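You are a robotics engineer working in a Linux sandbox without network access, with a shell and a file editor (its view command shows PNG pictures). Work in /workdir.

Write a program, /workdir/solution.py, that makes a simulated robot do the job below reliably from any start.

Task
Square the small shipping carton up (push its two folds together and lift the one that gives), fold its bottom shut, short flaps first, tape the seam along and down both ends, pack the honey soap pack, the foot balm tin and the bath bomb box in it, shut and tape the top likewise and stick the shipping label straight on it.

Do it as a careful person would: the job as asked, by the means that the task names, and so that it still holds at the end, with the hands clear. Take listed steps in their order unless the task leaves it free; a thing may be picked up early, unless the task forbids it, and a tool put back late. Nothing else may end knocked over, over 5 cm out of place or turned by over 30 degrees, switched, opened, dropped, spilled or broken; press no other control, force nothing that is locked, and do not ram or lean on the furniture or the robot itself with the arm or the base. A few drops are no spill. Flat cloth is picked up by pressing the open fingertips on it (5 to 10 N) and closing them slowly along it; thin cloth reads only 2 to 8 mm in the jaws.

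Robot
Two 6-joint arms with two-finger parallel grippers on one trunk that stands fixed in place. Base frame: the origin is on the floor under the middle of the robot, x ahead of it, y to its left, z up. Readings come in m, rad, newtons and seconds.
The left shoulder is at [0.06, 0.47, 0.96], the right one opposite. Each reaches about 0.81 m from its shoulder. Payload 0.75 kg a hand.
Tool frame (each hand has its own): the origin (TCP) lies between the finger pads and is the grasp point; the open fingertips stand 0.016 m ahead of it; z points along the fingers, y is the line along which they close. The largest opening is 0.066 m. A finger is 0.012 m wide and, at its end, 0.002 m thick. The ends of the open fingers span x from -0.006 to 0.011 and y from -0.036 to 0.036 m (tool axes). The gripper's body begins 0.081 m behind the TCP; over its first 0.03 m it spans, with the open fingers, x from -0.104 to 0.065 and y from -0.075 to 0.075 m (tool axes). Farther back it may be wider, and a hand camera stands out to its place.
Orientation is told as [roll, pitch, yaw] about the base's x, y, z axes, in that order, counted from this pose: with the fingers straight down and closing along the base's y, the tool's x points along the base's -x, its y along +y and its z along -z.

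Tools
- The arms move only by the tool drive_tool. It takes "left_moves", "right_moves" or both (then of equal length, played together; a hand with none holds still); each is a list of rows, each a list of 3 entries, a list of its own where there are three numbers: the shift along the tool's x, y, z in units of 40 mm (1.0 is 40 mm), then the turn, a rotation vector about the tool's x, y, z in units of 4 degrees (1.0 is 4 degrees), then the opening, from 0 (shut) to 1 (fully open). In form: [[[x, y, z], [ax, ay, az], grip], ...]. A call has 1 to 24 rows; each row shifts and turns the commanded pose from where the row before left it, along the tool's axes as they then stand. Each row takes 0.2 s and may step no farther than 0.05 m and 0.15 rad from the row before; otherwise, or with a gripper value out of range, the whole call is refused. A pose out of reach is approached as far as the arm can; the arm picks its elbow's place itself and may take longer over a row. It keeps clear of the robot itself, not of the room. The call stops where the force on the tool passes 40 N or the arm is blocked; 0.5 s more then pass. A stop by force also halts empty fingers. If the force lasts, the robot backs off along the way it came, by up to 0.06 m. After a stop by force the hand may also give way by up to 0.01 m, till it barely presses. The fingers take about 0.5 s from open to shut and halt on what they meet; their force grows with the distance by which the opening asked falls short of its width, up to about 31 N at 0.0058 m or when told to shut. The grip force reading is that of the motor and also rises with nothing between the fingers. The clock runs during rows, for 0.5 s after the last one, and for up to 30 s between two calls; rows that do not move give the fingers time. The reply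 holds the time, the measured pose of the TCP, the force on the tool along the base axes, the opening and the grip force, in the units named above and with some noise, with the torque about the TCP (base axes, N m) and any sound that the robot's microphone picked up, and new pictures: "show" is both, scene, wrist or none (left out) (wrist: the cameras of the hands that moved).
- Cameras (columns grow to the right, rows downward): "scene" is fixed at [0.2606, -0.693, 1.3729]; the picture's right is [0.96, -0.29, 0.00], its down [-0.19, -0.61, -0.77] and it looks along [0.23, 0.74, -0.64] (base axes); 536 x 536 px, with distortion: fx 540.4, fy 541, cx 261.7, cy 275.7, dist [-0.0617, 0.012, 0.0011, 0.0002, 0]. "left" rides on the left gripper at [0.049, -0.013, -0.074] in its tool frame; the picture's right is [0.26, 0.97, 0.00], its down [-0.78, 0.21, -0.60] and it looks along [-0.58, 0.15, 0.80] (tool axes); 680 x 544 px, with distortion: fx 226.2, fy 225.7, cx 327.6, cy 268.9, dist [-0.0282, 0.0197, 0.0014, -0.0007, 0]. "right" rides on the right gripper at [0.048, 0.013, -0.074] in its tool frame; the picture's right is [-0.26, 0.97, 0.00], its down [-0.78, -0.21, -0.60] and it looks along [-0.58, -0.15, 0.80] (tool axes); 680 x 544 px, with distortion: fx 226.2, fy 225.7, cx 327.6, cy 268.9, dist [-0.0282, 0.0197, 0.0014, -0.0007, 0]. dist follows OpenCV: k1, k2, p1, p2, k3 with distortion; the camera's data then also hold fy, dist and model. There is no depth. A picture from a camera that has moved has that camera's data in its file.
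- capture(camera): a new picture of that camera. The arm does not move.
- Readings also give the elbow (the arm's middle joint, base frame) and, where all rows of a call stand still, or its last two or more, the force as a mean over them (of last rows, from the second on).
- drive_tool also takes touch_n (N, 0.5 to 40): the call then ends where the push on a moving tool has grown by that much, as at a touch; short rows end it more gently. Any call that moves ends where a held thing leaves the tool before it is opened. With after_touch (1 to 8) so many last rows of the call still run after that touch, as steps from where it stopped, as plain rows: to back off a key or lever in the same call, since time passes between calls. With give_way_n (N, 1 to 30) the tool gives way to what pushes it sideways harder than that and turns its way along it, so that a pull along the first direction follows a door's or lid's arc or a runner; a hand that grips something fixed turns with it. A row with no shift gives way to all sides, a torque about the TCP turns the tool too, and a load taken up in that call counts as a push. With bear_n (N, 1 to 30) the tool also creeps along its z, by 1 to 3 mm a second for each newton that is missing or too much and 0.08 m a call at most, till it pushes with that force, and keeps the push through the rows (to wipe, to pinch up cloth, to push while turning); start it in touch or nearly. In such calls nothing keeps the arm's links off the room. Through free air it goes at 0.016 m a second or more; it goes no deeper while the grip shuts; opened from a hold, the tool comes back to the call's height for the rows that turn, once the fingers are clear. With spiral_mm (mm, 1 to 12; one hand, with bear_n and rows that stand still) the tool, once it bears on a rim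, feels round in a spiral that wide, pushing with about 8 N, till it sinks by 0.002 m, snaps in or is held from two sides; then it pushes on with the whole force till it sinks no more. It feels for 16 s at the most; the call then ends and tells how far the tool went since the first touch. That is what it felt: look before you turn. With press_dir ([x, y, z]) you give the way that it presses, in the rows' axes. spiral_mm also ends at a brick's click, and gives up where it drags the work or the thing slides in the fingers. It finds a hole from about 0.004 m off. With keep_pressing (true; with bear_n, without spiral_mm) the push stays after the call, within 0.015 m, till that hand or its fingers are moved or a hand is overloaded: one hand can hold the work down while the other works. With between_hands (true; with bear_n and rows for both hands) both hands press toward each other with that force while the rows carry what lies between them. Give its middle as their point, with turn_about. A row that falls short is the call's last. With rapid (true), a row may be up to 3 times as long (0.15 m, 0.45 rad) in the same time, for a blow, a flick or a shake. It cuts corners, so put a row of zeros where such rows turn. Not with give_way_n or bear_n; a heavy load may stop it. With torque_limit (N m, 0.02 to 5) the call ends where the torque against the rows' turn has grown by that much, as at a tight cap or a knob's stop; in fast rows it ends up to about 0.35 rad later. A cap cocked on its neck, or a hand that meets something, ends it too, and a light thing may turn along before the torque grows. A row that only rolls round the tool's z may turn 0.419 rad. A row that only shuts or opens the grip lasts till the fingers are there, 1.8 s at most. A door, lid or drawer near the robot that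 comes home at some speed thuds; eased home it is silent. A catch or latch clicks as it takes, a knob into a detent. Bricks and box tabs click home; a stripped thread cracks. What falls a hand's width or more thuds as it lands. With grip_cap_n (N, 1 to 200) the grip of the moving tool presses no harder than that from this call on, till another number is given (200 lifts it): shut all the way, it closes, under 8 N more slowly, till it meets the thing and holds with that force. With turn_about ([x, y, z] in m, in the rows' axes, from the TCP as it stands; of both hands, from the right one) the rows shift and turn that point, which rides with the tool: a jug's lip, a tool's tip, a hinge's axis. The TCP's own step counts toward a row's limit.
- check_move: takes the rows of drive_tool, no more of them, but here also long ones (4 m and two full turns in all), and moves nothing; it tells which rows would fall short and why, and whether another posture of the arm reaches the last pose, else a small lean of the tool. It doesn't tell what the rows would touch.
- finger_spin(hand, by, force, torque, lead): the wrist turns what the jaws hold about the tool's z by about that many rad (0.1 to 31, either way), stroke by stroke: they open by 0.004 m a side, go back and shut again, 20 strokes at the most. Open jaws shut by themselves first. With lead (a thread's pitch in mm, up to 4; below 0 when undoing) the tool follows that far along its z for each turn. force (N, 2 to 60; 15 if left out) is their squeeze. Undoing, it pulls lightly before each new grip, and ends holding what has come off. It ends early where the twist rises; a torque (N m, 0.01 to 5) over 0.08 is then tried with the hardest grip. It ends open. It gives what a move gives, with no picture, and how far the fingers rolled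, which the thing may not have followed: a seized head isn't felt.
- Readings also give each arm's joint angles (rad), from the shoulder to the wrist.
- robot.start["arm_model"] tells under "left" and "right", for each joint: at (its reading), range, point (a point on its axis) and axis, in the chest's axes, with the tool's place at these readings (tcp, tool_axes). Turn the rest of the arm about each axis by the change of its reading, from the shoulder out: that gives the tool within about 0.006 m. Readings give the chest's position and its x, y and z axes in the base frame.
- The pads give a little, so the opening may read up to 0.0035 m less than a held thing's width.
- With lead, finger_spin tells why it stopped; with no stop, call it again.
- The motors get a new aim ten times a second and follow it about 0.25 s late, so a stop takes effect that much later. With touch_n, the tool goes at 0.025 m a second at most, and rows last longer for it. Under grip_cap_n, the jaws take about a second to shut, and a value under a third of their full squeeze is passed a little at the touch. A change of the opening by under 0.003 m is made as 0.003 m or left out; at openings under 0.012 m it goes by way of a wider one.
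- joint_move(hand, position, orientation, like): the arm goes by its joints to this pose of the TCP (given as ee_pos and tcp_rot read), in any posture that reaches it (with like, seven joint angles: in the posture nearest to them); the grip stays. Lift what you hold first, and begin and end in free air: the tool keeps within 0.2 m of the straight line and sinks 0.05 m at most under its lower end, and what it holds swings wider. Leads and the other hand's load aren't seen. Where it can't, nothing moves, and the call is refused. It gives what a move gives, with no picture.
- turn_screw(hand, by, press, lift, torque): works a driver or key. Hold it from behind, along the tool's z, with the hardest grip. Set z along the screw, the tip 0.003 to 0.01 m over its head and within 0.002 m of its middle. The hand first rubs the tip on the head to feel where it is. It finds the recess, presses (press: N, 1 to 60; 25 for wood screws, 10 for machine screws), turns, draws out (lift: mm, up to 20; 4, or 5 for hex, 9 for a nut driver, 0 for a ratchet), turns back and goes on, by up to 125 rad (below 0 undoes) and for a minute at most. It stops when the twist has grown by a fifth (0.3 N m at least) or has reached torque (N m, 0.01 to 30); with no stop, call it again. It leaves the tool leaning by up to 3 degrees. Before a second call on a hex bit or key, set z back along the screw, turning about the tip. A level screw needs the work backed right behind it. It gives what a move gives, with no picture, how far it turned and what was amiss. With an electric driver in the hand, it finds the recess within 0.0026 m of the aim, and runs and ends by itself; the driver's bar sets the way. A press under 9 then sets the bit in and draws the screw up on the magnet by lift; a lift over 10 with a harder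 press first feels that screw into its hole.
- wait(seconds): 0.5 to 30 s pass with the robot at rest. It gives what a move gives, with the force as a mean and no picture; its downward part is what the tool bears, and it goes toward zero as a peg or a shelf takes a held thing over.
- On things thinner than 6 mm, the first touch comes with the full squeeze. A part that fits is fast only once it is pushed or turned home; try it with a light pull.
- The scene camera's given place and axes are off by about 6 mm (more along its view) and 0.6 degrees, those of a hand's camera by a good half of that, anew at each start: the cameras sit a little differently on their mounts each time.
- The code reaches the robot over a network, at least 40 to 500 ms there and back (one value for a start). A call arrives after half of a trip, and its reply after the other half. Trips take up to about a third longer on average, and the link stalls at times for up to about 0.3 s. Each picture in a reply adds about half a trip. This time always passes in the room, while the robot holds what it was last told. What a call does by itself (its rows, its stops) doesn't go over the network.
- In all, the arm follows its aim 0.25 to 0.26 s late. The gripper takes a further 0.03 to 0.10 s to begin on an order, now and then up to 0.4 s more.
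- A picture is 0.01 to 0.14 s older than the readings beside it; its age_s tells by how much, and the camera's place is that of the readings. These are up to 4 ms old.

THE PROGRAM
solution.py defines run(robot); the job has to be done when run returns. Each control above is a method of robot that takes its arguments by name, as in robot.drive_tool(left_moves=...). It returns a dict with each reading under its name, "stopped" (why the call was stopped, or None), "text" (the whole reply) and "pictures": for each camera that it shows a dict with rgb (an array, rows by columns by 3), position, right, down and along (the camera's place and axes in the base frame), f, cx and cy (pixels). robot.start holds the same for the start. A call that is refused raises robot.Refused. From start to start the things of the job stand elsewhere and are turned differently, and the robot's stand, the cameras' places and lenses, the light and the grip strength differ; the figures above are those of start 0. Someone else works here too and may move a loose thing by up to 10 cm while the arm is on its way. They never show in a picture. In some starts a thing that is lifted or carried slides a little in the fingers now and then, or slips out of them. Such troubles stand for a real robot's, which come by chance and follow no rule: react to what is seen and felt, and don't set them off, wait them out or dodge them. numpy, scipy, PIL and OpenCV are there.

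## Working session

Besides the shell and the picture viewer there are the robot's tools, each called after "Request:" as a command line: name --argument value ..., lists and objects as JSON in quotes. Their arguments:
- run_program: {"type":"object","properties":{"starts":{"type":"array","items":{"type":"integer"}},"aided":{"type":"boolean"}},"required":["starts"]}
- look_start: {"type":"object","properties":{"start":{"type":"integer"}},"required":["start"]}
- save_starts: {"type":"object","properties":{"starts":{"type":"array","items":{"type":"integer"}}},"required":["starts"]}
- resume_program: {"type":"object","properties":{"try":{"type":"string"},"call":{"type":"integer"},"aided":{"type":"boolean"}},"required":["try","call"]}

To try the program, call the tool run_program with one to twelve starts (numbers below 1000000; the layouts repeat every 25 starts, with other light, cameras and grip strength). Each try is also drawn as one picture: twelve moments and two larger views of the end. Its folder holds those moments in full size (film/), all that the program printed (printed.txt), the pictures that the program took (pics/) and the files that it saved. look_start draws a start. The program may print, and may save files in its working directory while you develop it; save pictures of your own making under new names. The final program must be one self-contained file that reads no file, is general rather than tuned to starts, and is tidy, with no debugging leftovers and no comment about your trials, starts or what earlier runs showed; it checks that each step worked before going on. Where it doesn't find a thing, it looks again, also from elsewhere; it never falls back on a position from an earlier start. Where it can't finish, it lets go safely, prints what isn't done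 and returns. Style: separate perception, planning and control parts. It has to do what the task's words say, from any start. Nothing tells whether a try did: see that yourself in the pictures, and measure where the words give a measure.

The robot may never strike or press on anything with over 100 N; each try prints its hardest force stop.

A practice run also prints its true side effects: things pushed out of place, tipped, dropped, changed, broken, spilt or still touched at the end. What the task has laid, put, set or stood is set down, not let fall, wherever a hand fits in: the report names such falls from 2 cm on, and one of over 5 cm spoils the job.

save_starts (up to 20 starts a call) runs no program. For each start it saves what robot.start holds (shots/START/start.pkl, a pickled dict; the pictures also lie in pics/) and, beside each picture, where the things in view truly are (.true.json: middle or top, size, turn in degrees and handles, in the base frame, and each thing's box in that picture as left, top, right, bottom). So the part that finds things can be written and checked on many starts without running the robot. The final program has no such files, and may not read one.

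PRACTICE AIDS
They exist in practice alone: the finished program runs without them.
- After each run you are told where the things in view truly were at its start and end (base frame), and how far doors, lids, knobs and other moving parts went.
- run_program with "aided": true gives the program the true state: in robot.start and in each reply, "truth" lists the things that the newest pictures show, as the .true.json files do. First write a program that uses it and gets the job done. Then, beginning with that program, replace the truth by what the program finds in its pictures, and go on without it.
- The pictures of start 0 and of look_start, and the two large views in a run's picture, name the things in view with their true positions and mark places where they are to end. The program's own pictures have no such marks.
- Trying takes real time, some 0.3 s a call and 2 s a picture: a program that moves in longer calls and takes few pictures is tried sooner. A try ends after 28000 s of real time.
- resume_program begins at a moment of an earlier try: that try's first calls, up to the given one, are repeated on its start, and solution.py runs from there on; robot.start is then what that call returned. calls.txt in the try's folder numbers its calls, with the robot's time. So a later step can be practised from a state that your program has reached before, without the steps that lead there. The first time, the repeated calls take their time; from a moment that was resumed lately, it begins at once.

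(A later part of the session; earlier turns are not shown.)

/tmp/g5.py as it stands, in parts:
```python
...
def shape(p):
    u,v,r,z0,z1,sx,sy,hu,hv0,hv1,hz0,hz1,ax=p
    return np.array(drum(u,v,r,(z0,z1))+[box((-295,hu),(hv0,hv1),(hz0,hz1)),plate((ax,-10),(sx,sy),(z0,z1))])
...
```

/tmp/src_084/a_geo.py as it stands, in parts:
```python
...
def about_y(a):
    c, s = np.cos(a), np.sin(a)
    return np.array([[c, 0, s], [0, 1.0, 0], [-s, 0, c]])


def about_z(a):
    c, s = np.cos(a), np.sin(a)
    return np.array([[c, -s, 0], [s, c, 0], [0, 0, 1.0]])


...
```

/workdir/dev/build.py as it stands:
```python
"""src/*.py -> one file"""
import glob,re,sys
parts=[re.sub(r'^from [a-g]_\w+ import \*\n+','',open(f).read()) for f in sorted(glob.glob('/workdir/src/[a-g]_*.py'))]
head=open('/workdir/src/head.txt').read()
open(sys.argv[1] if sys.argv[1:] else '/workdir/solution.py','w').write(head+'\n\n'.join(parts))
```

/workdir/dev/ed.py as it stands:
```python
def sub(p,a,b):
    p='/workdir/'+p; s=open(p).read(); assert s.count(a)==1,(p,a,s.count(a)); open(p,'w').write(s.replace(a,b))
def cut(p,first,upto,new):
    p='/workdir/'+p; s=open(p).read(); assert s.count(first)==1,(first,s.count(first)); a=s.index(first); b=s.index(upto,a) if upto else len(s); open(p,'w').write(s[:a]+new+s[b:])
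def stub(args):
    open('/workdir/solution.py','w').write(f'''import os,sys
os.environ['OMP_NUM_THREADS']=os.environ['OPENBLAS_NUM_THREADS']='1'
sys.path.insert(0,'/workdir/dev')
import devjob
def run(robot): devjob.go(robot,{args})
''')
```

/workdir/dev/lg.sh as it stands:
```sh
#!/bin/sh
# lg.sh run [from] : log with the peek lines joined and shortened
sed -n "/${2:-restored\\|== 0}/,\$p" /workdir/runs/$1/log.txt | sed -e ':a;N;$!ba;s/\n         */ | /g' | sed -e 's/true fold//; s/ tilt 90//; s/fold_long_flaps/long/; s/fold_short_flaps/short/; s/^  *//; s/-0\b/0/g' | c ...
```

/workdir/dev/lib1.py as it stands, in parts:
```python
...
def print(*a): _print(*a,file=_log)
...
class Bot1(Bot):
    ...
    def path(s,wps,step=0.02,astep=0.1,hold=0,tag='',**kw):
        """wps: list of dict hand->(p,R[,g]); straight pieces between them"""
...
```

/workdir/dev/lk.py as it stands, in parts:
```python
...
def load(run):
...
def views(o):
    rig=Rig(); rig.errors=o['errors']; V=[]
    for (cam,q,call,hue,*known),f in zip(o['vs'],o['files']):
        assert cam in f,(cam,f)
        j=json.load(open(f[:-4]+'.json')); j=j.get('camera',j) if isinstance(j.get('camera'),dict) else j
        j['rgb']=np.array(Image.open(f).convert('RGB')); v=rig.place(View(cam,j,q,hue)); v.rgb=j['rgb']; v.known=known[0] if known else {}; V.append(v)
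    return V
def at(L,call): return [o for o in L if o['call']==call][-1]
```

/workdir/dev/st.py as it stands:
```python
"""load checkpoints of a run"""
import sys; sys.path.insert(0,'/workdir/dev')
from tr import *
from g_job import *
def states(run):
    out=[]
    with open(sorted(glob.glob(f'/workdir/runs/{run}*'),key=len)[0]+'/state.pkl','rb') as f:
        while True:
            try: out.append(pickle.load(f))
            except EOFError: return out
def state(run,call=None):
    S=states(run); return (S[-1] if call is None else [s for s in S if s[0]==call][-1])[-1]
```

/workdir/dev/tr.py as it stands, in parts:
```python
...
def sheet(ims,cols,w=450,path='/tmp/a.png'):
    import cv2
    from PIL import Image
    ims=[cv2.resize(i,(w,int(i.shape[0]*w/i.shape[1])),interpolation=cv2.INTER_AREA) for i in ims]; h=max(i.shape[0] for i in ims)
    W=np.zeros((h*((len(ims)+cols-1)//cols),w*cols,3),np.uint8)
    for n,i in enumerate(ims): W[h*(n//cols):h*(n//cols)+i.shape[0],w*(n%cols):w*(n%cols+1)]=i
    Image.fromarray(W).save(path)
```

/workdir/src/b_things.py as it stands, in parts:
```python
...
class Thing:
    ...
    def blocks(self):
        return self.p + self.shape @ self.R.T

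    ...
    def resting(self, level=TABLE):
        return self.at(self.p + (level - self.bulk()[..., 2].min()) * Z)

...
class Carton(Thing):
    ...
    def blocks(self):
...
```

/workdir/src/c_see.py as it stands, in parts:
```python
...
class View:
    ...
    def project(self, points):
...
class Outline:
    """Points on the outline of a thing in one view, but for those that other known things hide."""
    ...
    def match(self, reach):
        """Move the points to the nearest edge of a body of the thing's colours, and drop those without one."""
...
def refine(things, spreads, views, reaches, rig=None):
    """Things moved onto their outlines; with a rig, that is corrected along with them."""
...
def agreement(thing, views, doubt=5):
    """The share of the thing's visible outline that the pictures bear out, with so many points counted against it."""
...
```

```bash
cd /workdir; for s in 21 5 12; do echo "--- $s"; sh dev/lg.sh 085_start$s '== 1' 330 | sed -e 's/ | \[.*yaw [-0-9.?]* tilt [0-9?]* tape gun/ | gun/' -e 's/ | .* tape gun/ | gun/' | cut -c1-170 | grep -v "let_go\|free_hands" | head -42; done; cat /tmp/dry.txt | cut -c1-200
```

```text
--- 21
== 1 flip #65 t99 cpu18
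confirm #71 t121 None  0s
expected tape gun [604 -548 768] -1 err[3 2 -1] yaw 0.0 tilt 0
locate #77 t128 tape gun [604 -547 768] 0 err[3 3 -1] yaw 0.0 tilt 0 agree 0.62 3s
confirm #83 t138 None  0s
expected tape gun [604 -547 768] 0 err[3 3 -1] yaw 0.0 tilt 0
ready for salvage_gun #84 right room 6 
grasp:181 #85 R[487 -565 762] lag[0 -1 1] a0.5 w46.1 F[-1 -1 1]
grasp:184 #86 R[488 -565 762] lag[0 -1 1] a0.4 w21.6 F[-1 0 5]
lift_gun:143 #87 R[488 -566 842] lag[-1 0 1] a0.4 w21.8 F[1 0 -4]
lift_gun:145 #88 R[487 -567 1058] lag[0 1 -1] a0.2 w21.6 F[-3 0 -6]
salvage_gun:155 #92 R[674 -568 1034] lag[3 1 4] a0.9 w21.6 F[0 -1 -3]
salvage_gun.0 #93 R[674 -568 1000] lag[3 1 8] a1.4 w21.6 F[0 0 -4] | gun [761 -587 923] -1 err[42 -2 32] yaw -1.0 tilt 119
salvage_gun.1 #95 R[634 -564 1002] lag[-1 -2 -6] a0.8 w21.6 F[4 -1 1] | gun [710 -583 914] 0 err[44 -1 26] yaw 1.0 tilt 113
salvage_gun.2 #97 R[593 -566 986] lag[-2 0 -12] a1.7 w21.8 F[0 0 4] | gun [655 -585 888] -1 err[14 -3 8] yaw 1.0 tilt 123
salvage_gun.3 #99 R[556 -566 955] lag[0 1 -11] a1.3 w21.6 F[1 0 0] | gun [599 -585 847] -1 err[-25 -1 -15] yaw -1.0 tilt 136
salvage_gun.4 #101 R[526 -567 908] lag[0 1 0] a0.3 w21.6 F[-1 0 1] | gun [548 -586 793] -1 err[-64 -1 -42] yaw -1.0 tilt 151
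salvage_gun.5 #103 R[505 -566 865] lag[0 1 0] a0.3 w21.6 F[-3 0 -1] | gun [507 -585 749] -1 err[-93 0 -63] yaw -1.0 tilt 161
salvage_gun.6 #105 R[493 -565 819] lag[-2 0 -2] a0.3 w21.6 F[0 0 -1] | gun [493 -583 703] -25 err[-103 0 -83] yaw 0.0 tilt 172
salvage_gun.7 #107 R[489 -565 778] lag[-2 0 -9] a0.4 w21.6 F[-4 1 16] | gun [489 -583 662] -37 err[-106 0 -105] yaw 0.0 tilt 176
salvage_gun:159 #110 R[489 -566 870] lag[-2 1 -1] a0.3 w45.6 F[0 0 -1]
locate #116 t188 tape gun [417 -578 769] 179 err[-179 5 2] yaw 0.0 tilt 176 agree 0.75 4s
== 2 back #116 t188 cpu28
confirm #122 t198 None  0s
expected tape gun [417 -578 769] 179 err[-179 5 2] yaw 0.0 tilt 176
locate #131 t208 tape gun [590 -578 768] 2 agree 0.66 3s
confirm #137 t219 tape gun [589 -579 768] 1 err[-7 4 1] yaw 0.0 tilt 176 agree 0.61 0s
ready for fetch_gun #140 right room 8 
grasp:181 #141 R[533 -561 771] lag[1 0 0] a0.3 w45.6 F[0 0 2]
grasp:184 #142 R[533 -563 770] lag[2 2 1] a0.7 w21.6 F[-1 -1 4]
lift_gun:143 #143 R[533 -563 847] lag[2 1 4] a0.7 w21.8 F[1 1 -6]
lift_gun:145 #144 R[535 -561 1030] lag[0 -1 1] a0.4 w21.6 F[-4 1 -5]
put_back:211 #148 R[552 -565 895] lag[-2 0 -4] a0.8 w21.6 F[-2 0 1]
put_back:213 #149 R[553 -567 770] lag[-3 2 -6] a0.5 w21.8 F[-1 1 6]
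put_back:216 #151 R[552 -567 872] lag[-2 1 -2] a0.3 w45.6 F[1 1 -1]
confirm #155 t249 None  0s
expected tape gun [604 -548 768] -1 err[-13 24 1] yaw 11.0 tilt 176
locate #161 t256 tape gun [617 -568 768] 13 err[0 4 1] yaw 11.0 tilt 176 agree 0.67 3s
confirm #169 t268 tape gun [619 -570 768] 12 err[2 2 1] yaw 11.0 tilt 176 agree 0.69 0s
ready for salvage_gun #171 right room 9 
grasp:181 #172 R[502 -576 763] lag[0 0 0] a0.3 w45.6 F[0 0 0]
grasp:184 #173 R[502 -576 763] lag[0 0 0] a0.3 w21.6 F[1 0 3]
--- 5
== 1 flip #65 t100 cpu20
confirm #71 t122 tape gun [458 -629 769] -1 err[6 2 0] yaw -1.0 tilt 0 agree 0.87 0s
ready for salvage_gun #73 right room 12 
grasp:181 #74 R[341 -647 765] lag[0 1 -2] a0.3 w45.9 F[1 1 0]
grasp:184 #75 R[341 -648 764] lag[1 1 -1] a0.3 w21.6 F[2 0 4]
lift_gun:143 #76 R[340 -647 841] lag[2 0 2] a0.7 w21.9 F[1 0 -5]
lift_gun:145 #77 R[342 -646 1059] lag[0 -1 -1] a0.6 w21.6 F[0 -1 -6]
salvage_gun:155 #82 R[533 -650 1036] lag[0 -1 2] a0.8 w21.6 F[1 0 -2]
salvage_gun.0 #83 R[533 -651 1007] lag[0 0 1] a0.4 w21.6 F[-1 0 1] | gun [621 -671 932] -1 err[52 -3 43] yaw 0.0 tilt 111
salvage_gun.1 #85 R[489 -648 1001] lag[-1 -1 -5] a1.0 w21.9 F[2 0 1] | gun [565 -668 913] -1 err[31 -2 28] yaw 1.0 tilt 117
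salvage_gun.2 #87 R[448 -649 981] lag[-2 0 -7] a0.9 w21.9 F[0 -1 3] | gun [509 -669 881] -2 err[-4 -2 8] yaw 0.0 tilt 128
salvage_gun.3 #89 R[411 -648 946] lag[-1 1 -2] a0.5 w21.9 F[-1 0 2] | gun [453 -668 838] -1 err[-43 1 -16] yaw -1.0 tilt 141
salvage_gun.4 #91 R[382 -648 909] lag[-1 1 -1] a0.6 w21.9 F[1 0 -1] | gun [405 -667 795] -2 err[-75 2 -38] yaw -2.0 tilt 152
salvage_gun.5 #93 R[361 -647 866] lag[-2 0 -1] a0.6 w21.9 F[1 0 0] | gun [364 -666 749] -3 err[-103 3 -60] yaw -2.0 tilt 163
salvage_gun.6 #95 R[347 -647 819] lag[-1 1 -1] a0.4 w21.9 F[1 0 0] | gun [347 -666 703] -50 err[-114 2 -80] yaw -1.0 tilt 173
salvage_gun.7 #97 R[345 -649 780] lag[-3 3 -11] a1.0 w21.9 F[-8 7 35] | gun [346 -668 663] -30 err[-115 1 -104] yaw -1.0 tilt 176
salvage_gun:159 #100 R[342 -648 869] lag[-1 2 0] a0.2 w45.6 F[0 1 -1]
locate #106 t175 tape gun [467 -670 768] -1 err[6 -2 1] yaw -1.0 tilt 176 agree 0.86 1s
== 2 back #106 t175 cpu23
confirm #114 t186 tape gun [467 -670 768] -1 err[6 -2 1] yaw -1.0 tilt 176 agree 0.90 0s
ready for salvage_gun #117 right room 12 
grasp:181 #118 R[353 -649 763] lag[-1 0 0] a0.1 w45.6 F[0 0 0]
grasp:184 #119 R[353 -649 762] lag[-1 0 1] a0.4 w21.9 F[1 0 3]
lift_gun:143 #120 R[352 -647 843] lag[0 -2 0] a0.2 w21.9 F[0 -1 -5]
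lift_gun:145 #121 R[351 -647 1049] lag[0 -2 1] a0.4 w21.6 F[1 0 -6]
salvage_gun:155 #126 R[531 -650 1038] lag[1 -1 0] a0.8 w21.6 F[1 0 -3]
salvage_gun.0 #127 R[531 -650 1003] lag[1 -1 5] a1.2 w21.6 F[-1 1 -3] | gun [619 -632 927] -1 err[42 1 34] yaw -1.0 tilt 64
salvage_gun.1 #129 R[490 -649 1003] lag[-3 -1 -7] a1.4 w21.9 F[2 -2 2] | gun [567 -632 915] -2 err[41 3 28] yaw -4.0 tilt 68
salvage_gun.2 #131 R[449 -650 986] lag[-3 1 -12] a1.6 w21.9 F[1 1 6] | gun [511 -634 887] -2 err[10 2 8] yaw -3.0 tilt 58
salvage_gun.3 #133 R[411 -651 948] lag[-1 3 -3] a0.8 w21.9 F[-1 0 3] | gun [454 -635 839] -3 err[-32 3 -19] yaw -3.0 tilt 42
salvage_gun.4 #135 R[382 -650 908] lag[-1 3 0] a0.5 w21.9 F[-1 -1 0] | gun [405 -633 794] -3 err[-65 5 -44] yaw -3.0 tilt 30
salvage_gun.5 #137 R[359 -649 866] lag[0 2 -1] a0.6 w21.6 F[0 0 1] | gun [363 -631 750] -9 err[-92 6 -64] yaw -3.0 tilt 19
salvage_gun.6 #139 R[346 -648 820] lag[-1 2 -2] a0.5 w21.9 F[0 -1 0] | gun [347 -630 703] -58 err[-101 6 -85] yaw -2.0 tilt 8
salvage_gun.7 #141 R[343 -650 776] lag[-2 4 -7] a0.5 w21.9 F[-5 4 26] | gun [344 -633 660] -69 err[-102 3 -113] yaw -1.0 tilt 6
salvage_gun:159 #144 R[341 -648 870] lag[0 2 -2] a0.6 w45.6 F[0 1 -1]
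locate #150 t239 tape gun [451 -635 769] -1 err[7 1 0] yaw -1.0 tilt 0 agree 0.91 0s
== 3 again #150 t239 cpu24
confirm #158 t249 tape gun [450 -635 769] -1 err[6 1 0] yaw -1.0 tilt 0 agree 0.93 0s
ready for fetch_gun #159 right room 12 
grasp:181 #160 R[396 -654 760] lag[0 1 1] a0.4 w45.6 F[0 0 0]
grasp:184 #161 R[396 -654 760] lag[0 1 2] a0.3 w21.9 F[-2 0 4]
lift_gun:143 #162 R[396 -653 839] lag[0 0 2] a0.2 w21.9 F[1 1 -5]
--- 12
== 1 flip #65 t98 cpu18
confirm #73 t119 tape gun [479 -551 769] 5 err[0 2 0] yaw 5.0 tilt 0 agree 0.69 0s
ready for salvage_gun #76 right room 12 
grasp:181 #77 R[365 -579 763] lag[0 0 0] a0.8 w45.9 F[1 0 1]
grasp:184 #78 R[364 -579 763] lag[0 0 0] a0.6 w21.8 F[1 0 4]
lift_gun:143 #79 R[363 -580 842] lag[1 1 1] a0.6 w21.8 F[0 0 -5]
STOP stopped in row 12 (right hand): the held thing left the tool; the commanded pose is now th #80 left[320 446 1091] F[0 0 0] right[366 -584 975] F[0 1 -2]
!! FAILED a move was stopped: stopped in row 12 (right hand): the held thing left the tool take:124 < drive:150 < follow:136 < follow:63 < lift_gun:145 < salvage_gun:153 
locate #93 t149 carton [443 -219 747] az-89.6 [1 1 0 0 2] err[-2 1 1]~2  2.0 [0 0 0 0] [0 0 ? 0] yaw -90.0 tilt 0 agree 0.92 0s
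locate #99 t154 tape gun [411 -584 769] -1 err[1 1 0] yaw -1.0 tilt 0 agree 0.77 3s
confirm #105 t163 tape gun [410 -583 769] -1 err[0 2 0] yaw -1.0 tilt 0 agree 0.70 0s
ready for salvage_gun #108 right room 12 
grasp:181 #109 R[294 -601 763] lag[0 1 0] a0.5 w45.9 F[1 0 1]
grasp:184 #110 R[293 -601 762] lag[1 1 1] a0.6 w21.8 F[1 0 3]
lift_gun:143 #111 R[293 -601 842] lag[1 1 1] a0.3 w21.8 F[1 0 -5]
lift_gun:145 #112 R[294 -600 1058] lag[0 0 1] a0.5 w21.8 F[0 0 -5]
salvage_gun:155 #117 R[485 -603 1035] lag[0 -1 3] a0.7 w21.8 F[0 0 -3]
salvage_gun.0 #118 R[485 -603 1004] lag[0 -1 5] a0.9 w21.8 F[-1 0 -1] | gun [573 -622 927] -1 err[32 -1 44] yaw 1.0 tilt 118
salvage_gun.1 #120 R[442 -603 996] lag[-1 -1 -1] a0.3 w21.8 F[2 -1 -2] | gun [517 -622 908] -1 err[12 0 28] yaw 0.0 tilt 122
salvage_gun.2 #122 R[400 -602 975] lag[-1 0 -1] a0.6 w21.8 F[2 0 -1] | gun [460 -622 875] -1 err[-20 -1 7] yaw -1.0 tilt 132
salvage_gun.3 #124 R[364 -602 946] lag[-1 0 -1] a0.4 w21.8 F[-1 0 1] | gun [405 -621 837] -1 err[-54 1 -14] yaw -1.0 tilt 142
salvage_gun.4 #126 R[337 -601 909] lag[-3 0 -1] a0.6 w21.8 F[0 0 0] | gun [360 -620 795] -1 err[-83 2 -36] yaw -1.0 tilt 153
salvage_gun.5 #128 R[314 -600 866] lag[-2 -1 0] a0.6 w21.8 F[1 0 0] | gun [318 -618 749] 0 err[-111 3 -58] yaw -2.0 tilt 163
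salvage_gun.6 #130 R[300 -600 818] lag[-1 0 1] a0.5 w21.8 F[1 1 0] | gun [301 -619 701] -3 err[-122 2 -80] yaw -1.0 tilt 174
STOP stopped in row 7 (right hand): the force on the tool passed its limit at 40 N (the reading #132 left[383 -125 934] F[-1 2 -1] right[297 -602 782] F[-2 0 9]
!! FAILED a move was stopped: stopped in row 7 (right hand): the force on the tool passed its limit at 40 N (the readings are from after the stop) take:124 < drive:150 < 
== end #132 t208 cpu23
0 OK cpu 18 sim 1284 S(46,-2,-58) P(43,5,-63) 
1 OK cpu 34 sim 1370 S(41,-2,-65) P(40,3,-46) 
2 OK cpu 32 sim 1325 S(42,-2,-45) P(38,2,-60) 
3 OK cpu 36 sim 1347 S(41,-2,-65) P(41,4,-45) 
5 OK cpu 35 sim 1339 S(39,-2,-50) P(37,1,-45) 
4 OK cpu 79 sim 1441 S(43,-7,-84) P(40,8,-90) 
6 OK cpu 41 sim 1318 S(42,-2,-45) P(38,2,-60) 
8 FAIL stand it up: no free way for the arm route:77<travel:47<begin:145<ready:164<stand_up:72 carton(41,-18,-88) cpu 20 sim 202 S(44,-2,-46) P(42,5,-60) 
7 OK cpu 43 sim 1349 S(42,-2,-45) P(38,2,-60) 
10 OK cpu 81 sim 1350 S(36,-5,-45) P(34,-2,-46) 
9 OK cpu 95 sim 1410 S(46,-2,-58) P(43,5,-63) 
12 OK cpu 25 sim 1274 S(44,-2,-46) P(42,5,-60) 
11 OK cpu 45 sim 1335 S(39,-2,-50) P(37,1,-45) 
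13 OK cpu 25 sim 1299 S(42,-2,-45) P(38,2,-60) 
14 OK cpu 35 sim 1363 S(39,-2,-50) P(37,1,-45) 
15 OK cpu 31 sim 1310 S(44,-2,-46) P(42,5,-60) 
16 OK cpu 30 sim 1357 S(41,-2,-65) P(41,4,-45) 
17 OK cpu 41 sim 1347 S(40,-2,-50) P(37,2,-45) 
18 OK cpu 41 sim 1435 S(40,-5,-65) P(37,2,-75) 
19 OK cpu 35 sim 1344 S(38,-2,-50) P(36,1,-46) 
20 OK cpu 32 sim 1318 S(47,-2,-65) P(45,7,-60) 
21 OK cpu 32 sim 1343 S(46,-2,-85) P(49,11,-30) 
22 OK cpu 55 sim 1368 S(36,-5,-55) P(32,-1,-60) 
24 OK cpu 28 sim 1343 S(47,-2,-65) P(45,7,-60) 
23 OK cpu 92 sim 1508 S(34,1,-35) P(33,2,-50) 
```

```bash
cd /workdir; cat > /tmp/h.py <<'E'
import sys; sys.path.insert(0,'/workdir/dev')
from lk import *
ims=[]
L=load('085_start21')
for call in (77,116,137):
    l=at(L,call); V=views(l); t=l['truth']['blue tape gun']
    R=about_z(t['yaw']*DEG)*(1,-1,-1)@about_y(4*DEG) if t['tilt']>90 else about_z(t['yaw']*DEG); g=GUN.at(np.array(t['centre'])-R@[-.1415,.0505,0],R).resting()
    g=refine([g],[ON_TABLE],V,(8,5,3))[0]; print(call,agreement(g,V),[round(agreement(g,[v]),2) for v in V])
    for v in V:
        cx,cy=v.project(g.blocks().mean((0,1))*0.7+0.3*g.blocks()[0].mean(0)).astype(int); n=300
        x0=int(np.clip(cx-n//2,0,v.rgb.shape[1]-n)); y0=int(np.clip(cy-n//2,0,v.rgb.shape[0]-n))
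        rgb=v.rgb.copy(); rgb[v.dark]//=3
        im=cv2.resize(rgb[y0:y0+n,x0:x0+n],(2*n,2*n),interpolation=cv2.INTER_CUBIC)
        o=Outline(v,g,g.blocks())
        for p in o.pixels: cv2.circle(im,tuple(((p-(x0,y0))*2+.5).astype(int).tolist()),3,(255,0,0),-1)
        if len(o.pixels): o.match(3)
        for p in o.pixels: cv2.circle(im,tuple(((p-(x0,y0))*2+.5).astype(int).tolist()),3,(255,255,255),-1)
        ims.append(im)
sheet(ims,3,400)
E
cd /tmp; OMP_NUM_THREADS=1 python3 /tmp/h.py
```

```text
77 0.6016260162601627 [np.float64(0.5), np.float64(0.5), np.float64(0.76)]
116 0.5967741935483871 [np.float64(0.69), np.float64(0.36), np.float64(0.71)]
137 0.6759259259259259 [np.float64(0.71), np.float64(0.57), np.float64(0.67)]
```

View /tmp/a.png

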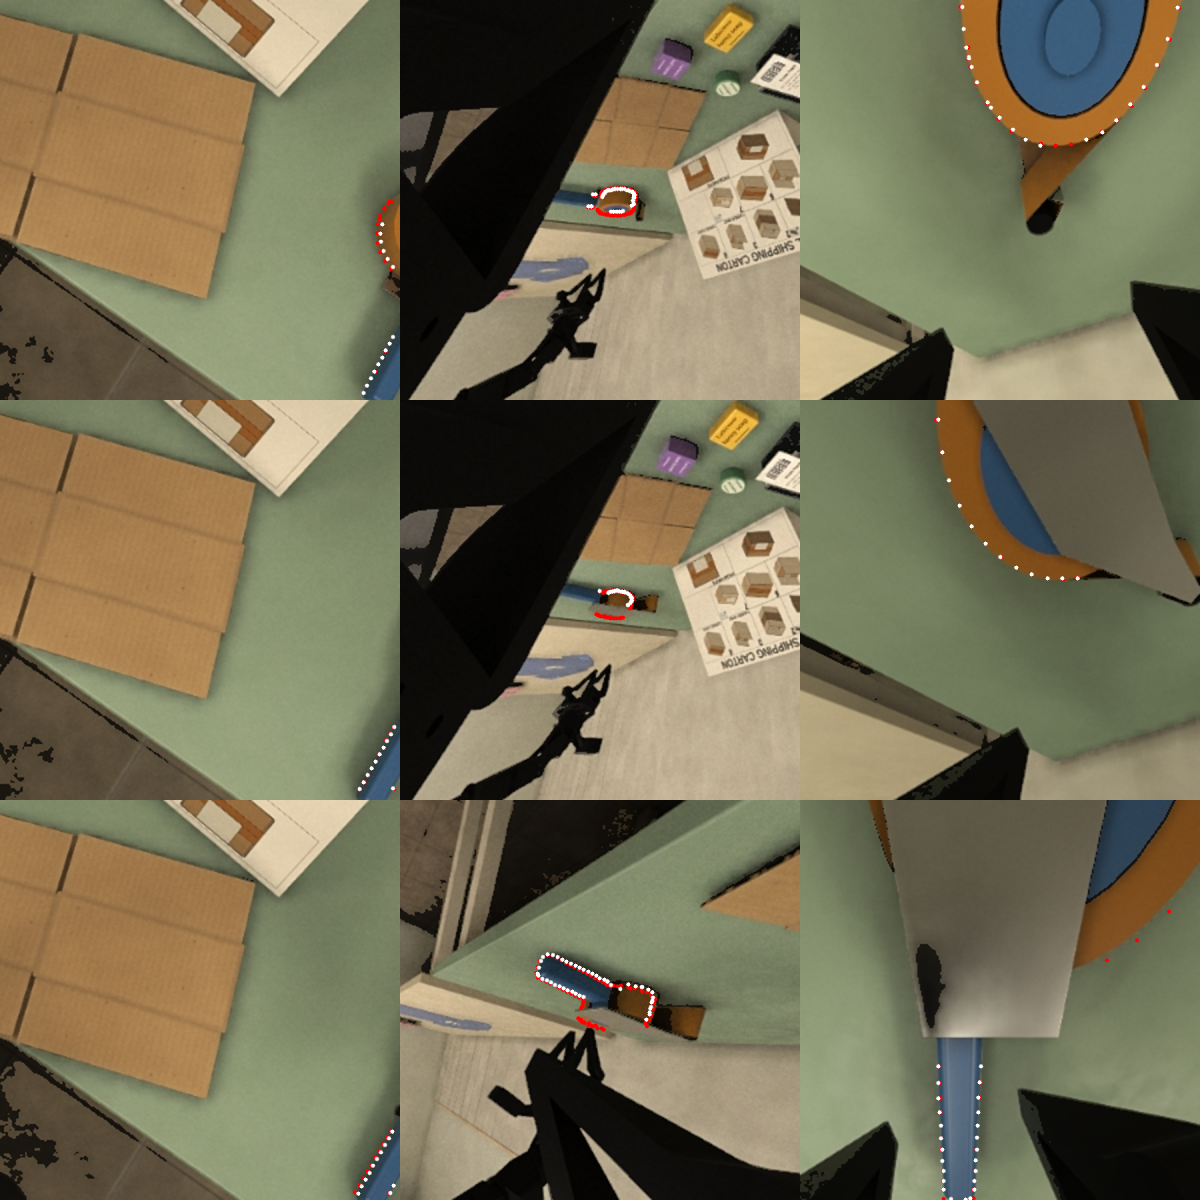

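```bash
cd /workdir && ls && wc -l src/* && cat dev/ed.py && cat dev/build.py && cat dev/devjob.py
```

```text
dev
old
pics
runs
shots
solution.py
src
start0
      0 src/__pycache__
    171 src/a_geo.py
    259 src/b_things.py
    467 src/c_see.py
    452 src/d_plan.py
    363 src/d_ways.py
    227 src/e_ctl.py
    296 src/f_work.py
    408 src/g_job.py
      5 src/head.txt
   2648 totalwc: src/__pycache__: Is a directory
```

```bash
cd /workdir && cat src/head.txt src/a_geo.py src/b_things.py
```

```text
"""Square up a shipping carton, tape its bottom, pack it, tape its top and label it, with two soft arms.

The file runs from the general to the particular: geometry, models of the things, perception,
planning, control, and last the steps of the job.
"""
import contextlib
import copy
import itertools
import re

import cv2
import numpy as np
from scipy.spatial import ConvexHull
from scipy.spatial.transform import Rotation

# ======================================================================
# Geometry and arm kinematics
# ======================================================================

X, Y, Z = np.eye(3)
DEG = np.pi / 180
HANDS = ("left", "right")
OTHER = {"left": "right", "right": "left"}
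SIDE = {"left": -1, "right": 1}
SHOULDER = {"left": np.array([0.06, 0.47, 0.96]), "right": np.array([0.06, -0.47, 0.96])}
JOINT_MIN = np.array([-3.054, -1.815, 0.035, -3.054, -1.832, -3.054])
JOINT_MAX = np.array([3.054, 1.221, 3.106, 3.054, 2.199, 3.054])
UPPER_ARM = np.array([0.0596, 0.0, 0.3])
FOREARM = 0.3
REACH = np.linalg.norm(UPPER_ARM) + FOREARM
HAND_LENGTH = 0.2
FINGERS_DOWN = np.diag([-1.0, 1.0, -1.0])
TIP = 0.016
OPEN = 0.066


class Failed(Exception):
    """A step of the job could not be done."""


def unit(v):
    v = np.asarray(v, float)
    return v / np.linalg.norm(v)


def cross(a, b):
    return np.array([a[1] * b[2] - a[2] * b[1], a[2] * b[0] - a[0] * b[2], a[0] * b[1] - a[1] * b[0]])


def turn(vector):
    return cv2.Rodrigues(np.asarray(vector, float))[0]


def turn_vector(matrix):
    return Rotation.from_matrix(matrix).as_rotvec()


def about_y(a):
    c, s = np.cos(a), np.sin(a)
    return np.array([[c, 0, s], [0, 1.0, 0], [-s, 0, c]])


def about_z(a):
    c, s = np.cos(a), np.sin(a)
    return np.array([[c, -s, 0], [s, c, 0], [0, 0, 1.0]])


def heading(azimuth):
    return np.array([np.cos(azimuth * DEG), np.sin(azimuth * DEG), 0.0])


def azimuth_of(v):
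    return np.arctan2(v[1], v[0]) / DEG


def wrap(angle, period=360.0):
    return (angle + period / 2) % period - period / 2


def axes(z, x):
    """Tool axes with the fingers along z and the hand camera toward x."""
    z = unit(z)
    x = unit(x - z * (x @ z))
    return np.stack([x, cross(z, x), z], 1)


def aim(azimuth, elevation, roll=0.0):
    """Tool axes pointing along an azimuth, so many degrees below the horizon."""
    return about_z(azimuth * DEG) @ about_y((90 + elevation) * DEG) @ about_z(roll * DEG)


class Linkage:
    """An arm's kinematics; the errors are those of its joint zeros and of its shoulder's place and tilt."""

    def __init__(self, hand, errors=np.zeros(12)):
        self.side = SIDE[hand]
        self.zero, self.shoulder, self.tilt = errors[:6].copy(), SHOULDER[hand] + errors[6:9], turn(errors[9:12])

    def chain(self, q):
        """Points on the six joint axes, the axes, and the TCP's place and axes."""
        s, q = self.side, q + self.zero
        waist = self.tilt @ about_z(s * q[0])
        forearm = waist @ about_y(q[1] + q[2])
        rolled = forearm @ about_z(s * q[3])
        pitched = rolled @ about_y(q[4])
        elbow = self.shoulder + waist @ about_y(q[1]) @ UPPER_ARM
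        wrist = elbow + FOREARM * forearm[:, 2]
        points = np.array([self.shoulder, self.shoulder, elbow, wrist, wrist, wrist])
        lines = np.array([s * waist[:, 2], waist[:, 1], waist[:, 1], s * forearm[:, 2], rolled[:, 1], s * pitched[:, 2]])
        return points, lines, wrist + HAND_LENGTH * pitched[:, 2], pitched @ about_z(s * q[5])

    def forward(self, q):
        return Pose(*self.chain(q)[2:])

    def slack(self, pose):
        """How much farther the arm could stretch than a pose needs."""
        return REACH - np.linalg.norm(pose.p - HAND_LENGTH * pose.R[:, 2] - self.shoulder)

    def postures(self, pose):
        """The joint angles for a pose with the wrist bent either way, within their ranges or not."""
        s, w = self.side, (pose.p - HAND_LENGTH * pose.R[:, 2] - self.shoulder) @ self.tilt
        upper, offset = np.hypot(UPPER_ARM[0], UPPER_ARM[2]), np.arctan2(UPPER_ARM[0], UPPER_ARM[2])
        c = (w @ w - upper ** 2 - FOREARM ** 2) / (2 * upper * FOREARM)
        if abs(c) > 1:
            return []
        bend, waist = np.arccos(c), np.arctan2(w[1], w[0])
        shoulder = (np.arctan2(np.hypot(w[0], w[1]), w[2]) - offset
                    - np.arctan2(FOREARM * np.sin(bend), upper + FOREARM * c))
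        M = (self.tilt @ about_z(waist) @ about_y(shoulder + bend + offset)).T @ pose.R
        return [np.array([s * waist, shoulder, bend + offset, s * np.arctan2(k * M[1, 2], k * M[0, 2]),
                          k * np.arctan2(np.hypot(M[0, 2], M[1, 2]), M[2, 2]),
                          s * np.arctan2(k * M[2, 1], -k * M[2, 0])]) - self.zero for k in (1, -1)]

    def nearest(self, pose, near):
        found = [q for q in self.postures(pose) if (q >= JOINT_MIN).all() and (q <= JOINT_MAX).all()]
        return min(found, key=lambda q: np.abs(q - near).sum()) if found else None


class Pose:
    """An aim for one hand: TCP place and axes, opening (m) and the force it is to push with."""

    def __init__(self, p, R, width=None, push=(0, 0, 0)):
        self.p, self.R = np.array(p, float), np.array(R, float)
        self.width, self.push = width, np.array(push, float)

    def but(self, shift=(0, 0, 0), width=None, push=None):
        return Pose(self.p + shift, self.R, self.width if width is None else width,
                    self.push if push is None else push)

    def back(self, distance):
        return self.but(-distance * self.R[:, 2])

    def turned(self, centre, vector, shift=(0, 0, 0)):
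        Q = turn(vector)
        return Pose(centre + shift + Q @ (self.p - centre), Q @ self.R, self.width, Q @ self.push)

    def carried(self, start, end):
        """The pose after something that it rides on has gone from one place and axes to another."""
        Q = end.R @ start.R.T
        return Pose(end.p + Q @ (self.p - start.p), Q @ self.R, self.width, Q @ self.push)

    def toward(self, other, f):
        R = self.R @ turn(turn_vector(self.R.T @ other.R) * f)
        width = self.width if other.width is None else self.width + (other.width - self.width) * f
        return Pose(self.p + (other.p - self.p) * f, R, width, self.push + (other.push - self.push) * f)

    @property
    def tip(self):
        return self.p + TIP * self.R[:, 2]


ORIGIN = Pose(np.zeros(3), np.eye(3))


def tip_at(point, R, width=None, push=(0, 0, 0)):
    return Pose(point - TIP * R[:, 2], R, width, push)
from a_geo import *

# ======================================================================
# The things of the job, as groups of blocks
# ======================================================================

TABLE = 0.74
CARD = 0.0035
LENGTH, WIDTH, FLAP = 0.22, 0.15, 0.076
RIGHT, LEFT, FAR, NEAR = range(4)
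LEVEL, AJAR, BENT, SPLAYED = 81, 52, 35, -38
HINGE_HEIGHT = np.array([0.0505, 0.0505, 0.047, 0.047])
CORNER_SIGNS = np.array(list(itertools.product((-1.0, 1.0), repeat=3)))
BLOCK_EDGES = np.array([(a, a + bit) for a in range(8) for bit in (1, 2, 4) if not a & bit])
NOTHING = np.zeros((0, 8, 3))


def block(centre, *halves):
    """The eight corners of a block with these half edges."""
    return centre + CORNER_SIGNS @ np.array(halves)


def box(x, y, z):
    """A block between these limits, given in mm."""
    low, high = np.array([x, y, z]).T / 1000
    return block((low + high) / 2, *np.diag(high - low) / 2)


def drum(x, y, radius, z):
    """An upright cylinder made of blocks, given in mm."""
    side = radius * np.tan(np.pi / 16)
    return [box((-radius, radius), (-side, side), z) @ about_z(k * np.pi / 8) + np.array([x, y, 0]) / 1000
            for k in range(8)]


class Thing:
    """A rigid thing with its place p and axes R. Its cover has none of its colours, but may hide them."""

    def __init__(self, name, colours, shape, symmetry=360, cover=NOTHING):
        self.name, self.colours, self.shape, self.symmetry = name, colours, np.array(shape), symmetry
        self.cover = np.array(cover)
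        self.p, self.R = np.zeros(3), np.eye(3)
        self.step_axes = np.eye(3)

    def blocks(self):
        return self.p + self.shape @ self.R.T

    def bulk(self):
        """The space that the thing takes, which may be more than its coloured parts."""
        return self.p + GUN_BULK @ self.R.T if self.name == GUN.name else self.blocks()

    def at(self, p, R=None):
        twin = copy.copy(self)
        twin.p, twin.R = np.array(p, float), self.R if R is None else R
        return twin

    def moved(self, step):
        return self.at(self.p + self.step_axes @ step[:3], turn(self.step_axes @ step[3:6]) @ self.R)

    def resting(self, level=TABLE):
        return self.at(self.p + (level - self.bulk()[..., 2].min()) * Z)

    def lies(self):
        """The ways in which the thing may lie after a fall: as it did, the gun on its other side, a box on its narrow one."""
        if self.name == GUN.name:
            return [self, self.at(self.p, self.R * (1, -1, -1) @ about_y(4 * DEG)).resting()]
        if self.name not in GOODS_NAMES or not self.symmetry:
            return [self]
        return [self, Thing(self.name, self.colours, self.shape[..., (0, 2, 1)], 180).at(self.p, self.R).resting()]

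    def carried(self, start, end):
        """The thing after the hand that holds it has gone from one pose to another."""
        pose = Pose(self.p, self.R).carried(start, end)
        return self.at(pose.p, pose.R)

    @property
    def middle(self):
        return self.p

    @property
    def top(self):
        return self.blocks()[..., 2].max()

    def centred(self, place, R=None):
        """The thing with its middle above a place of the table."""
        twin = self.at(self.p, R)
        return twin.at(twin.p + np.append(place[:2] - twin.middle[:2], 0))


class Carton(Thing):
    """Four walls and eight flaps. Its x runs along the seam, its z toward the flaps that are worked on.

    The angles, in degrees, are the fold between the right and the near wall (90: square), the upper
    flaps and the lower flaps (0: in line with their wall, 90: shut).
    """

    def __init__(self):
        super().__init__("carton", ("card", "tape"), [], 180)
        self.angles = np.array([2.0] + [0.0] * 8)

    def bent(self, index, value):
        twin = copy.copy(self)
        twin.angles = self.angles.copy()
        twin.angles[index] = value
        return twin

    def folded(self, side, angle):
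        return self.bent(1 + np.asarray(side), angle)

    def flap(self, side):
        return self.angles[1 + np.asarray(side)]

    def moved(self, step):
        return super().moved(step).bent(slice(None), self.angles + step[6:] / DEG)

    @property
    def fold(self):
        return self.angles[0]

    @property
    def flat(self):
        return self.fold < 10

    @property
    def shut(self):
        return self.angles[1:5].min() > BENT

    @property
    def across(self):
        return self.R @ heading(self.fold)

    @property
    def middle(self):
        return self.p + WIDTH / 2 * self.across

    def wall(self, side):
        """The middle of a wall's inner face, the wall's direction and its outward normal."""
        seam, across = self.R[:, 0], self.across
        place, along = ((-WIDTH * across, seam), (WIDTH * across, -seam),
                        (LENGTH * seam, across), (-LENGTH * seam, -across))[side]
        return self.middle + place / 2, along, cross(along, self.R[:, 2])

    def hinge(self, side):
        """The middle of an upper flap's hinge, the hinge's direction and the wall's outward normal."""
        place, along, out = self.wall(side)
        return place + out * CARD / 2 + HINGE_HEIGHT[side] * self.R[:, 2], along, out

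    def flap_axes(self, side, angle):
        """The direction from an upper flap's hinge to its edge, and the normal of its outer face."""
        out, up, a = self.wall(side)[2], self.R[:, 2], angle * DEG
        return np.cos(a) * up - np.sin(a) * out, np.sin(a) * up + np.cos(a) * out

    def blocks(self):
        found = np.empty((3, 4, 8, 3))
        for side in range(4):
            place, along, out = self.wall(side)
            place, half = place + out * CARD / 2, (LENGTH if side < FAR else WIDTH) / 2
            found[0, side] = block(place, along * half, self.R[:, 2] * HINGE_HEIGHT[side], out * CARD / 2)
            for row, up in ((1, self.R[:, 2]), (2, -self.R[:, 2])):
                a = self.angles[4 * row - 3 + side] * DEG
                way = np.cos(a) * up - np.sin(a) * out
                found[row, side] = block(place + HINGE_HEIGHT[side] * up + way * FLAP / 2, along * (half - CARD),
                                         way * FLAP / 2, cross(along, way) * CARD / 2)
        return found.reshape(12, 8, 3)

    def inside(self):
        return block(self.middle, LENGTH / 2 * self.R[:, 0], WIDTH / 2 * self.across, HINGE_HEIGHT[FAR] * self.R[:, 2])

    def lying(self, place, azimuth):
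        """The carton on its right wall, with the seam along an azimuth."""
        seam = heading(azimuth)
        return self.centred(place, np.stack([seam, Z, cross(seam, Z)], 1)).resting()

    def standing(self, place, azimuth):
        return self.centred(place, about_z(azimuth * DEG)).resting()

    def upended(self):
        """The square carton that lies on its worked flaps, told with the other flaps as the upper ones."""
        other = Carton().bent(slice(None), np.concatenate([[90], self.angles[5:], self.angles[1:5]]))
        return other.standing(self.middle, wrap(self.azimuth + 50, 180) - 50)

    def placed(self, place, azimuth):
        return self.centred(place, about_z((azimuth - self.azimuth) * DEG) @ self.R)

    @property
    def azimuth(self):
        return azimuth_of(self.R[:, 0])


def seam_point(carton, along=0.0, across=0.0, up=0.0):
    """A point counted from the middle of the shut flaps' outer face."""
    return carton.middle + carton.R @ np.array([along, across, HINGE_HEIGHT[RIGHT] + CARD / 2 + up])


SOAP = Thing("honey soap pack", ("yellow",), [box((-39, 39), (-24, 24), (-14, 13))], 180)
BOMB = Thing("bath bomb box", ("purple",), [box((-26, 26), (-26, 26), (-21, 21))], 90)
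TIN = Thing("foot balm tin", ("green", "white"), drum(0, 0, 26.5, (-15.5, 15.5)), 0)
GOODS = (SOAP, TIN, BOMB)
GOODS_NAMES = [good.name for good in GOODS]

# The label's x runs from its free end into the feeder.
LABEL = Thing("label", ("white",), [box((-57, 57), (-38, 38), (-0.1, 0.1))], 180)
LABEL_LEVEL = TABLE + 0.075
FEEDER = Thing("feeder", (), [box((-33, 85), (-60, 60), (-75, 0)), box((-57, 57), (-38, 38), (-1, 1))])

# The tape gun's origin is in its roller; x runs from the handle to the nose, y toward the tape roll.
HANDLE = box((-295, -168), (22, 42), (-14, 14))
STRIP = block(np.array([-0.036, 0.0385, 0.0]), 0.056 * heading(120), 0.0005 * heading(30), 0.024 * Z)
ROLL = Thing("tape gun", ("tape",), drum(0, 0, 52.5, (-24, 24)), 0)
ROLL_IN_GUN = np.array([-0.107, 0.059, 0.0])
SIDE_PLATE = [box((-186, -72), (5, 81), (-29, -26)), box((-72, -45), (3, 66), (-29, -26))]
GUN = Thing("tape gun", ("blue", "tape"), [HANDLE, *(ROLL.shape + ROLL_IN_GUN)], cover=SIDE_PLATE)
BARE_HANDLE = Thing("tape gun", ("blue",), [HANDLE - HANDLE.mean(0)], 180)
GUN_FROM_AHEAD = Thing(GUN.name, GUN.colours, [*GUN.shape, STRIP, *drum(0, 0, 12, (-24, 24))])
GUN_BULK = np.array([HANDLE, box((-55, 12), (-12, 30), (-29, 29)), box((-175, -55), (-5, 112), (-29, 26))])

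LEAFLET = Thing("leaflet", ("white", "card", "tape"),
                [block(np.array([0, 0, 0.1325]), 0.21 * Y, np.array([0.07, 0, 0.1325]), np.array([0.001, 0, -0.0005]))], 0)

# The robot: a hand's body in tool axes, and the trunk with the arms' pedestals.
HAND_BODY = np.array([box((-22, 22), (-75, 75), (-90, -65)), box((40, 65), (-25, 25), (-88, -60)),
                      box((-108, -60), (-22, 22), (-125, -78)), box((-60, 40), (-20, 20), (-120, -80)),
                      box((-35, 35), (-35, 35), (-230, -90))])
TRUNK = np.array([box((-200, 172), (-600, 600), (770, 835)), box((-60, 150), (380, 560), (835, 1000)),
                  box((-60, 150), (-560, -380), (835, 1000))])
TABLE_TOP = np.array([box((0, 2000), (-2000, 2000), (0, 1000 * TABLE))])
FINGER = np.array([box((-28, 28), (0, 22), (-65, -30)), box((-19, 19), (0, 13), (-30, -5)),
                   box((-9, 11), (0, 6), (-5, 16))])


def finger_blocks(pose, tips=True):
    finger = (FINGER if tips else FINGER[:2]) + pose.width / 2 * Y
    return pose.p + np.concatenate([finger, finger * (1, -1, 1)]) @ pose.R.T


def body_blocks(linkage, q):
    """The hand's body and the forearm."""
    points, lines, p, R = linkage.chain(q)
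    forearm = block((points[2] + points[3]) / 2, (points[3] - points[2]) * 0.55, 0.035 * lines[1],
                    0.035 * cross(lines[1], lines[3]))
    return np.concatenate([p + HAND_BODY @ R.T, forearm[None]])


def arm_blocks(linkage, q, width):
    return np.concatenate([body_blocks(linkage, q), finger_blocks(linkage.forward(q).but(width=width))])


def clearance(these, those, enough=0.05):
    """The least gap between two groups of blocks, below zero where they overlap."""
    rough = np.maximum(these.min(1)[:, None] - those.max(1), those.min(1) - these.max(1)[:, None]).max(2)
    i, j = np.nonzero(rough < enough)
    if not len(i):
        return enough
    a, b = these[i], those[j]
    edges = np.concatenate([a[:, (4, 2, 1)] - a[:, :1], b[:, (4, 2, 1)] - b[:, :1]], 1)
    normals = np.cross(*(edges[:, k] for k in np.triu_indices(6, 1)))
    apart = np.abs(normals @ (a.mean(1) - b.mean(1))[..., None])[..., 0] - np.abs(normals @ edges.swapaxes(1, 2)).sum(2) / 2
    apart = (apart - 1e-12) / (np.linalg.norm(normals, axis=2) + 1e-12)
    return min(enough, np.maximum(apart.max(1), rough[i, j]).min())
```

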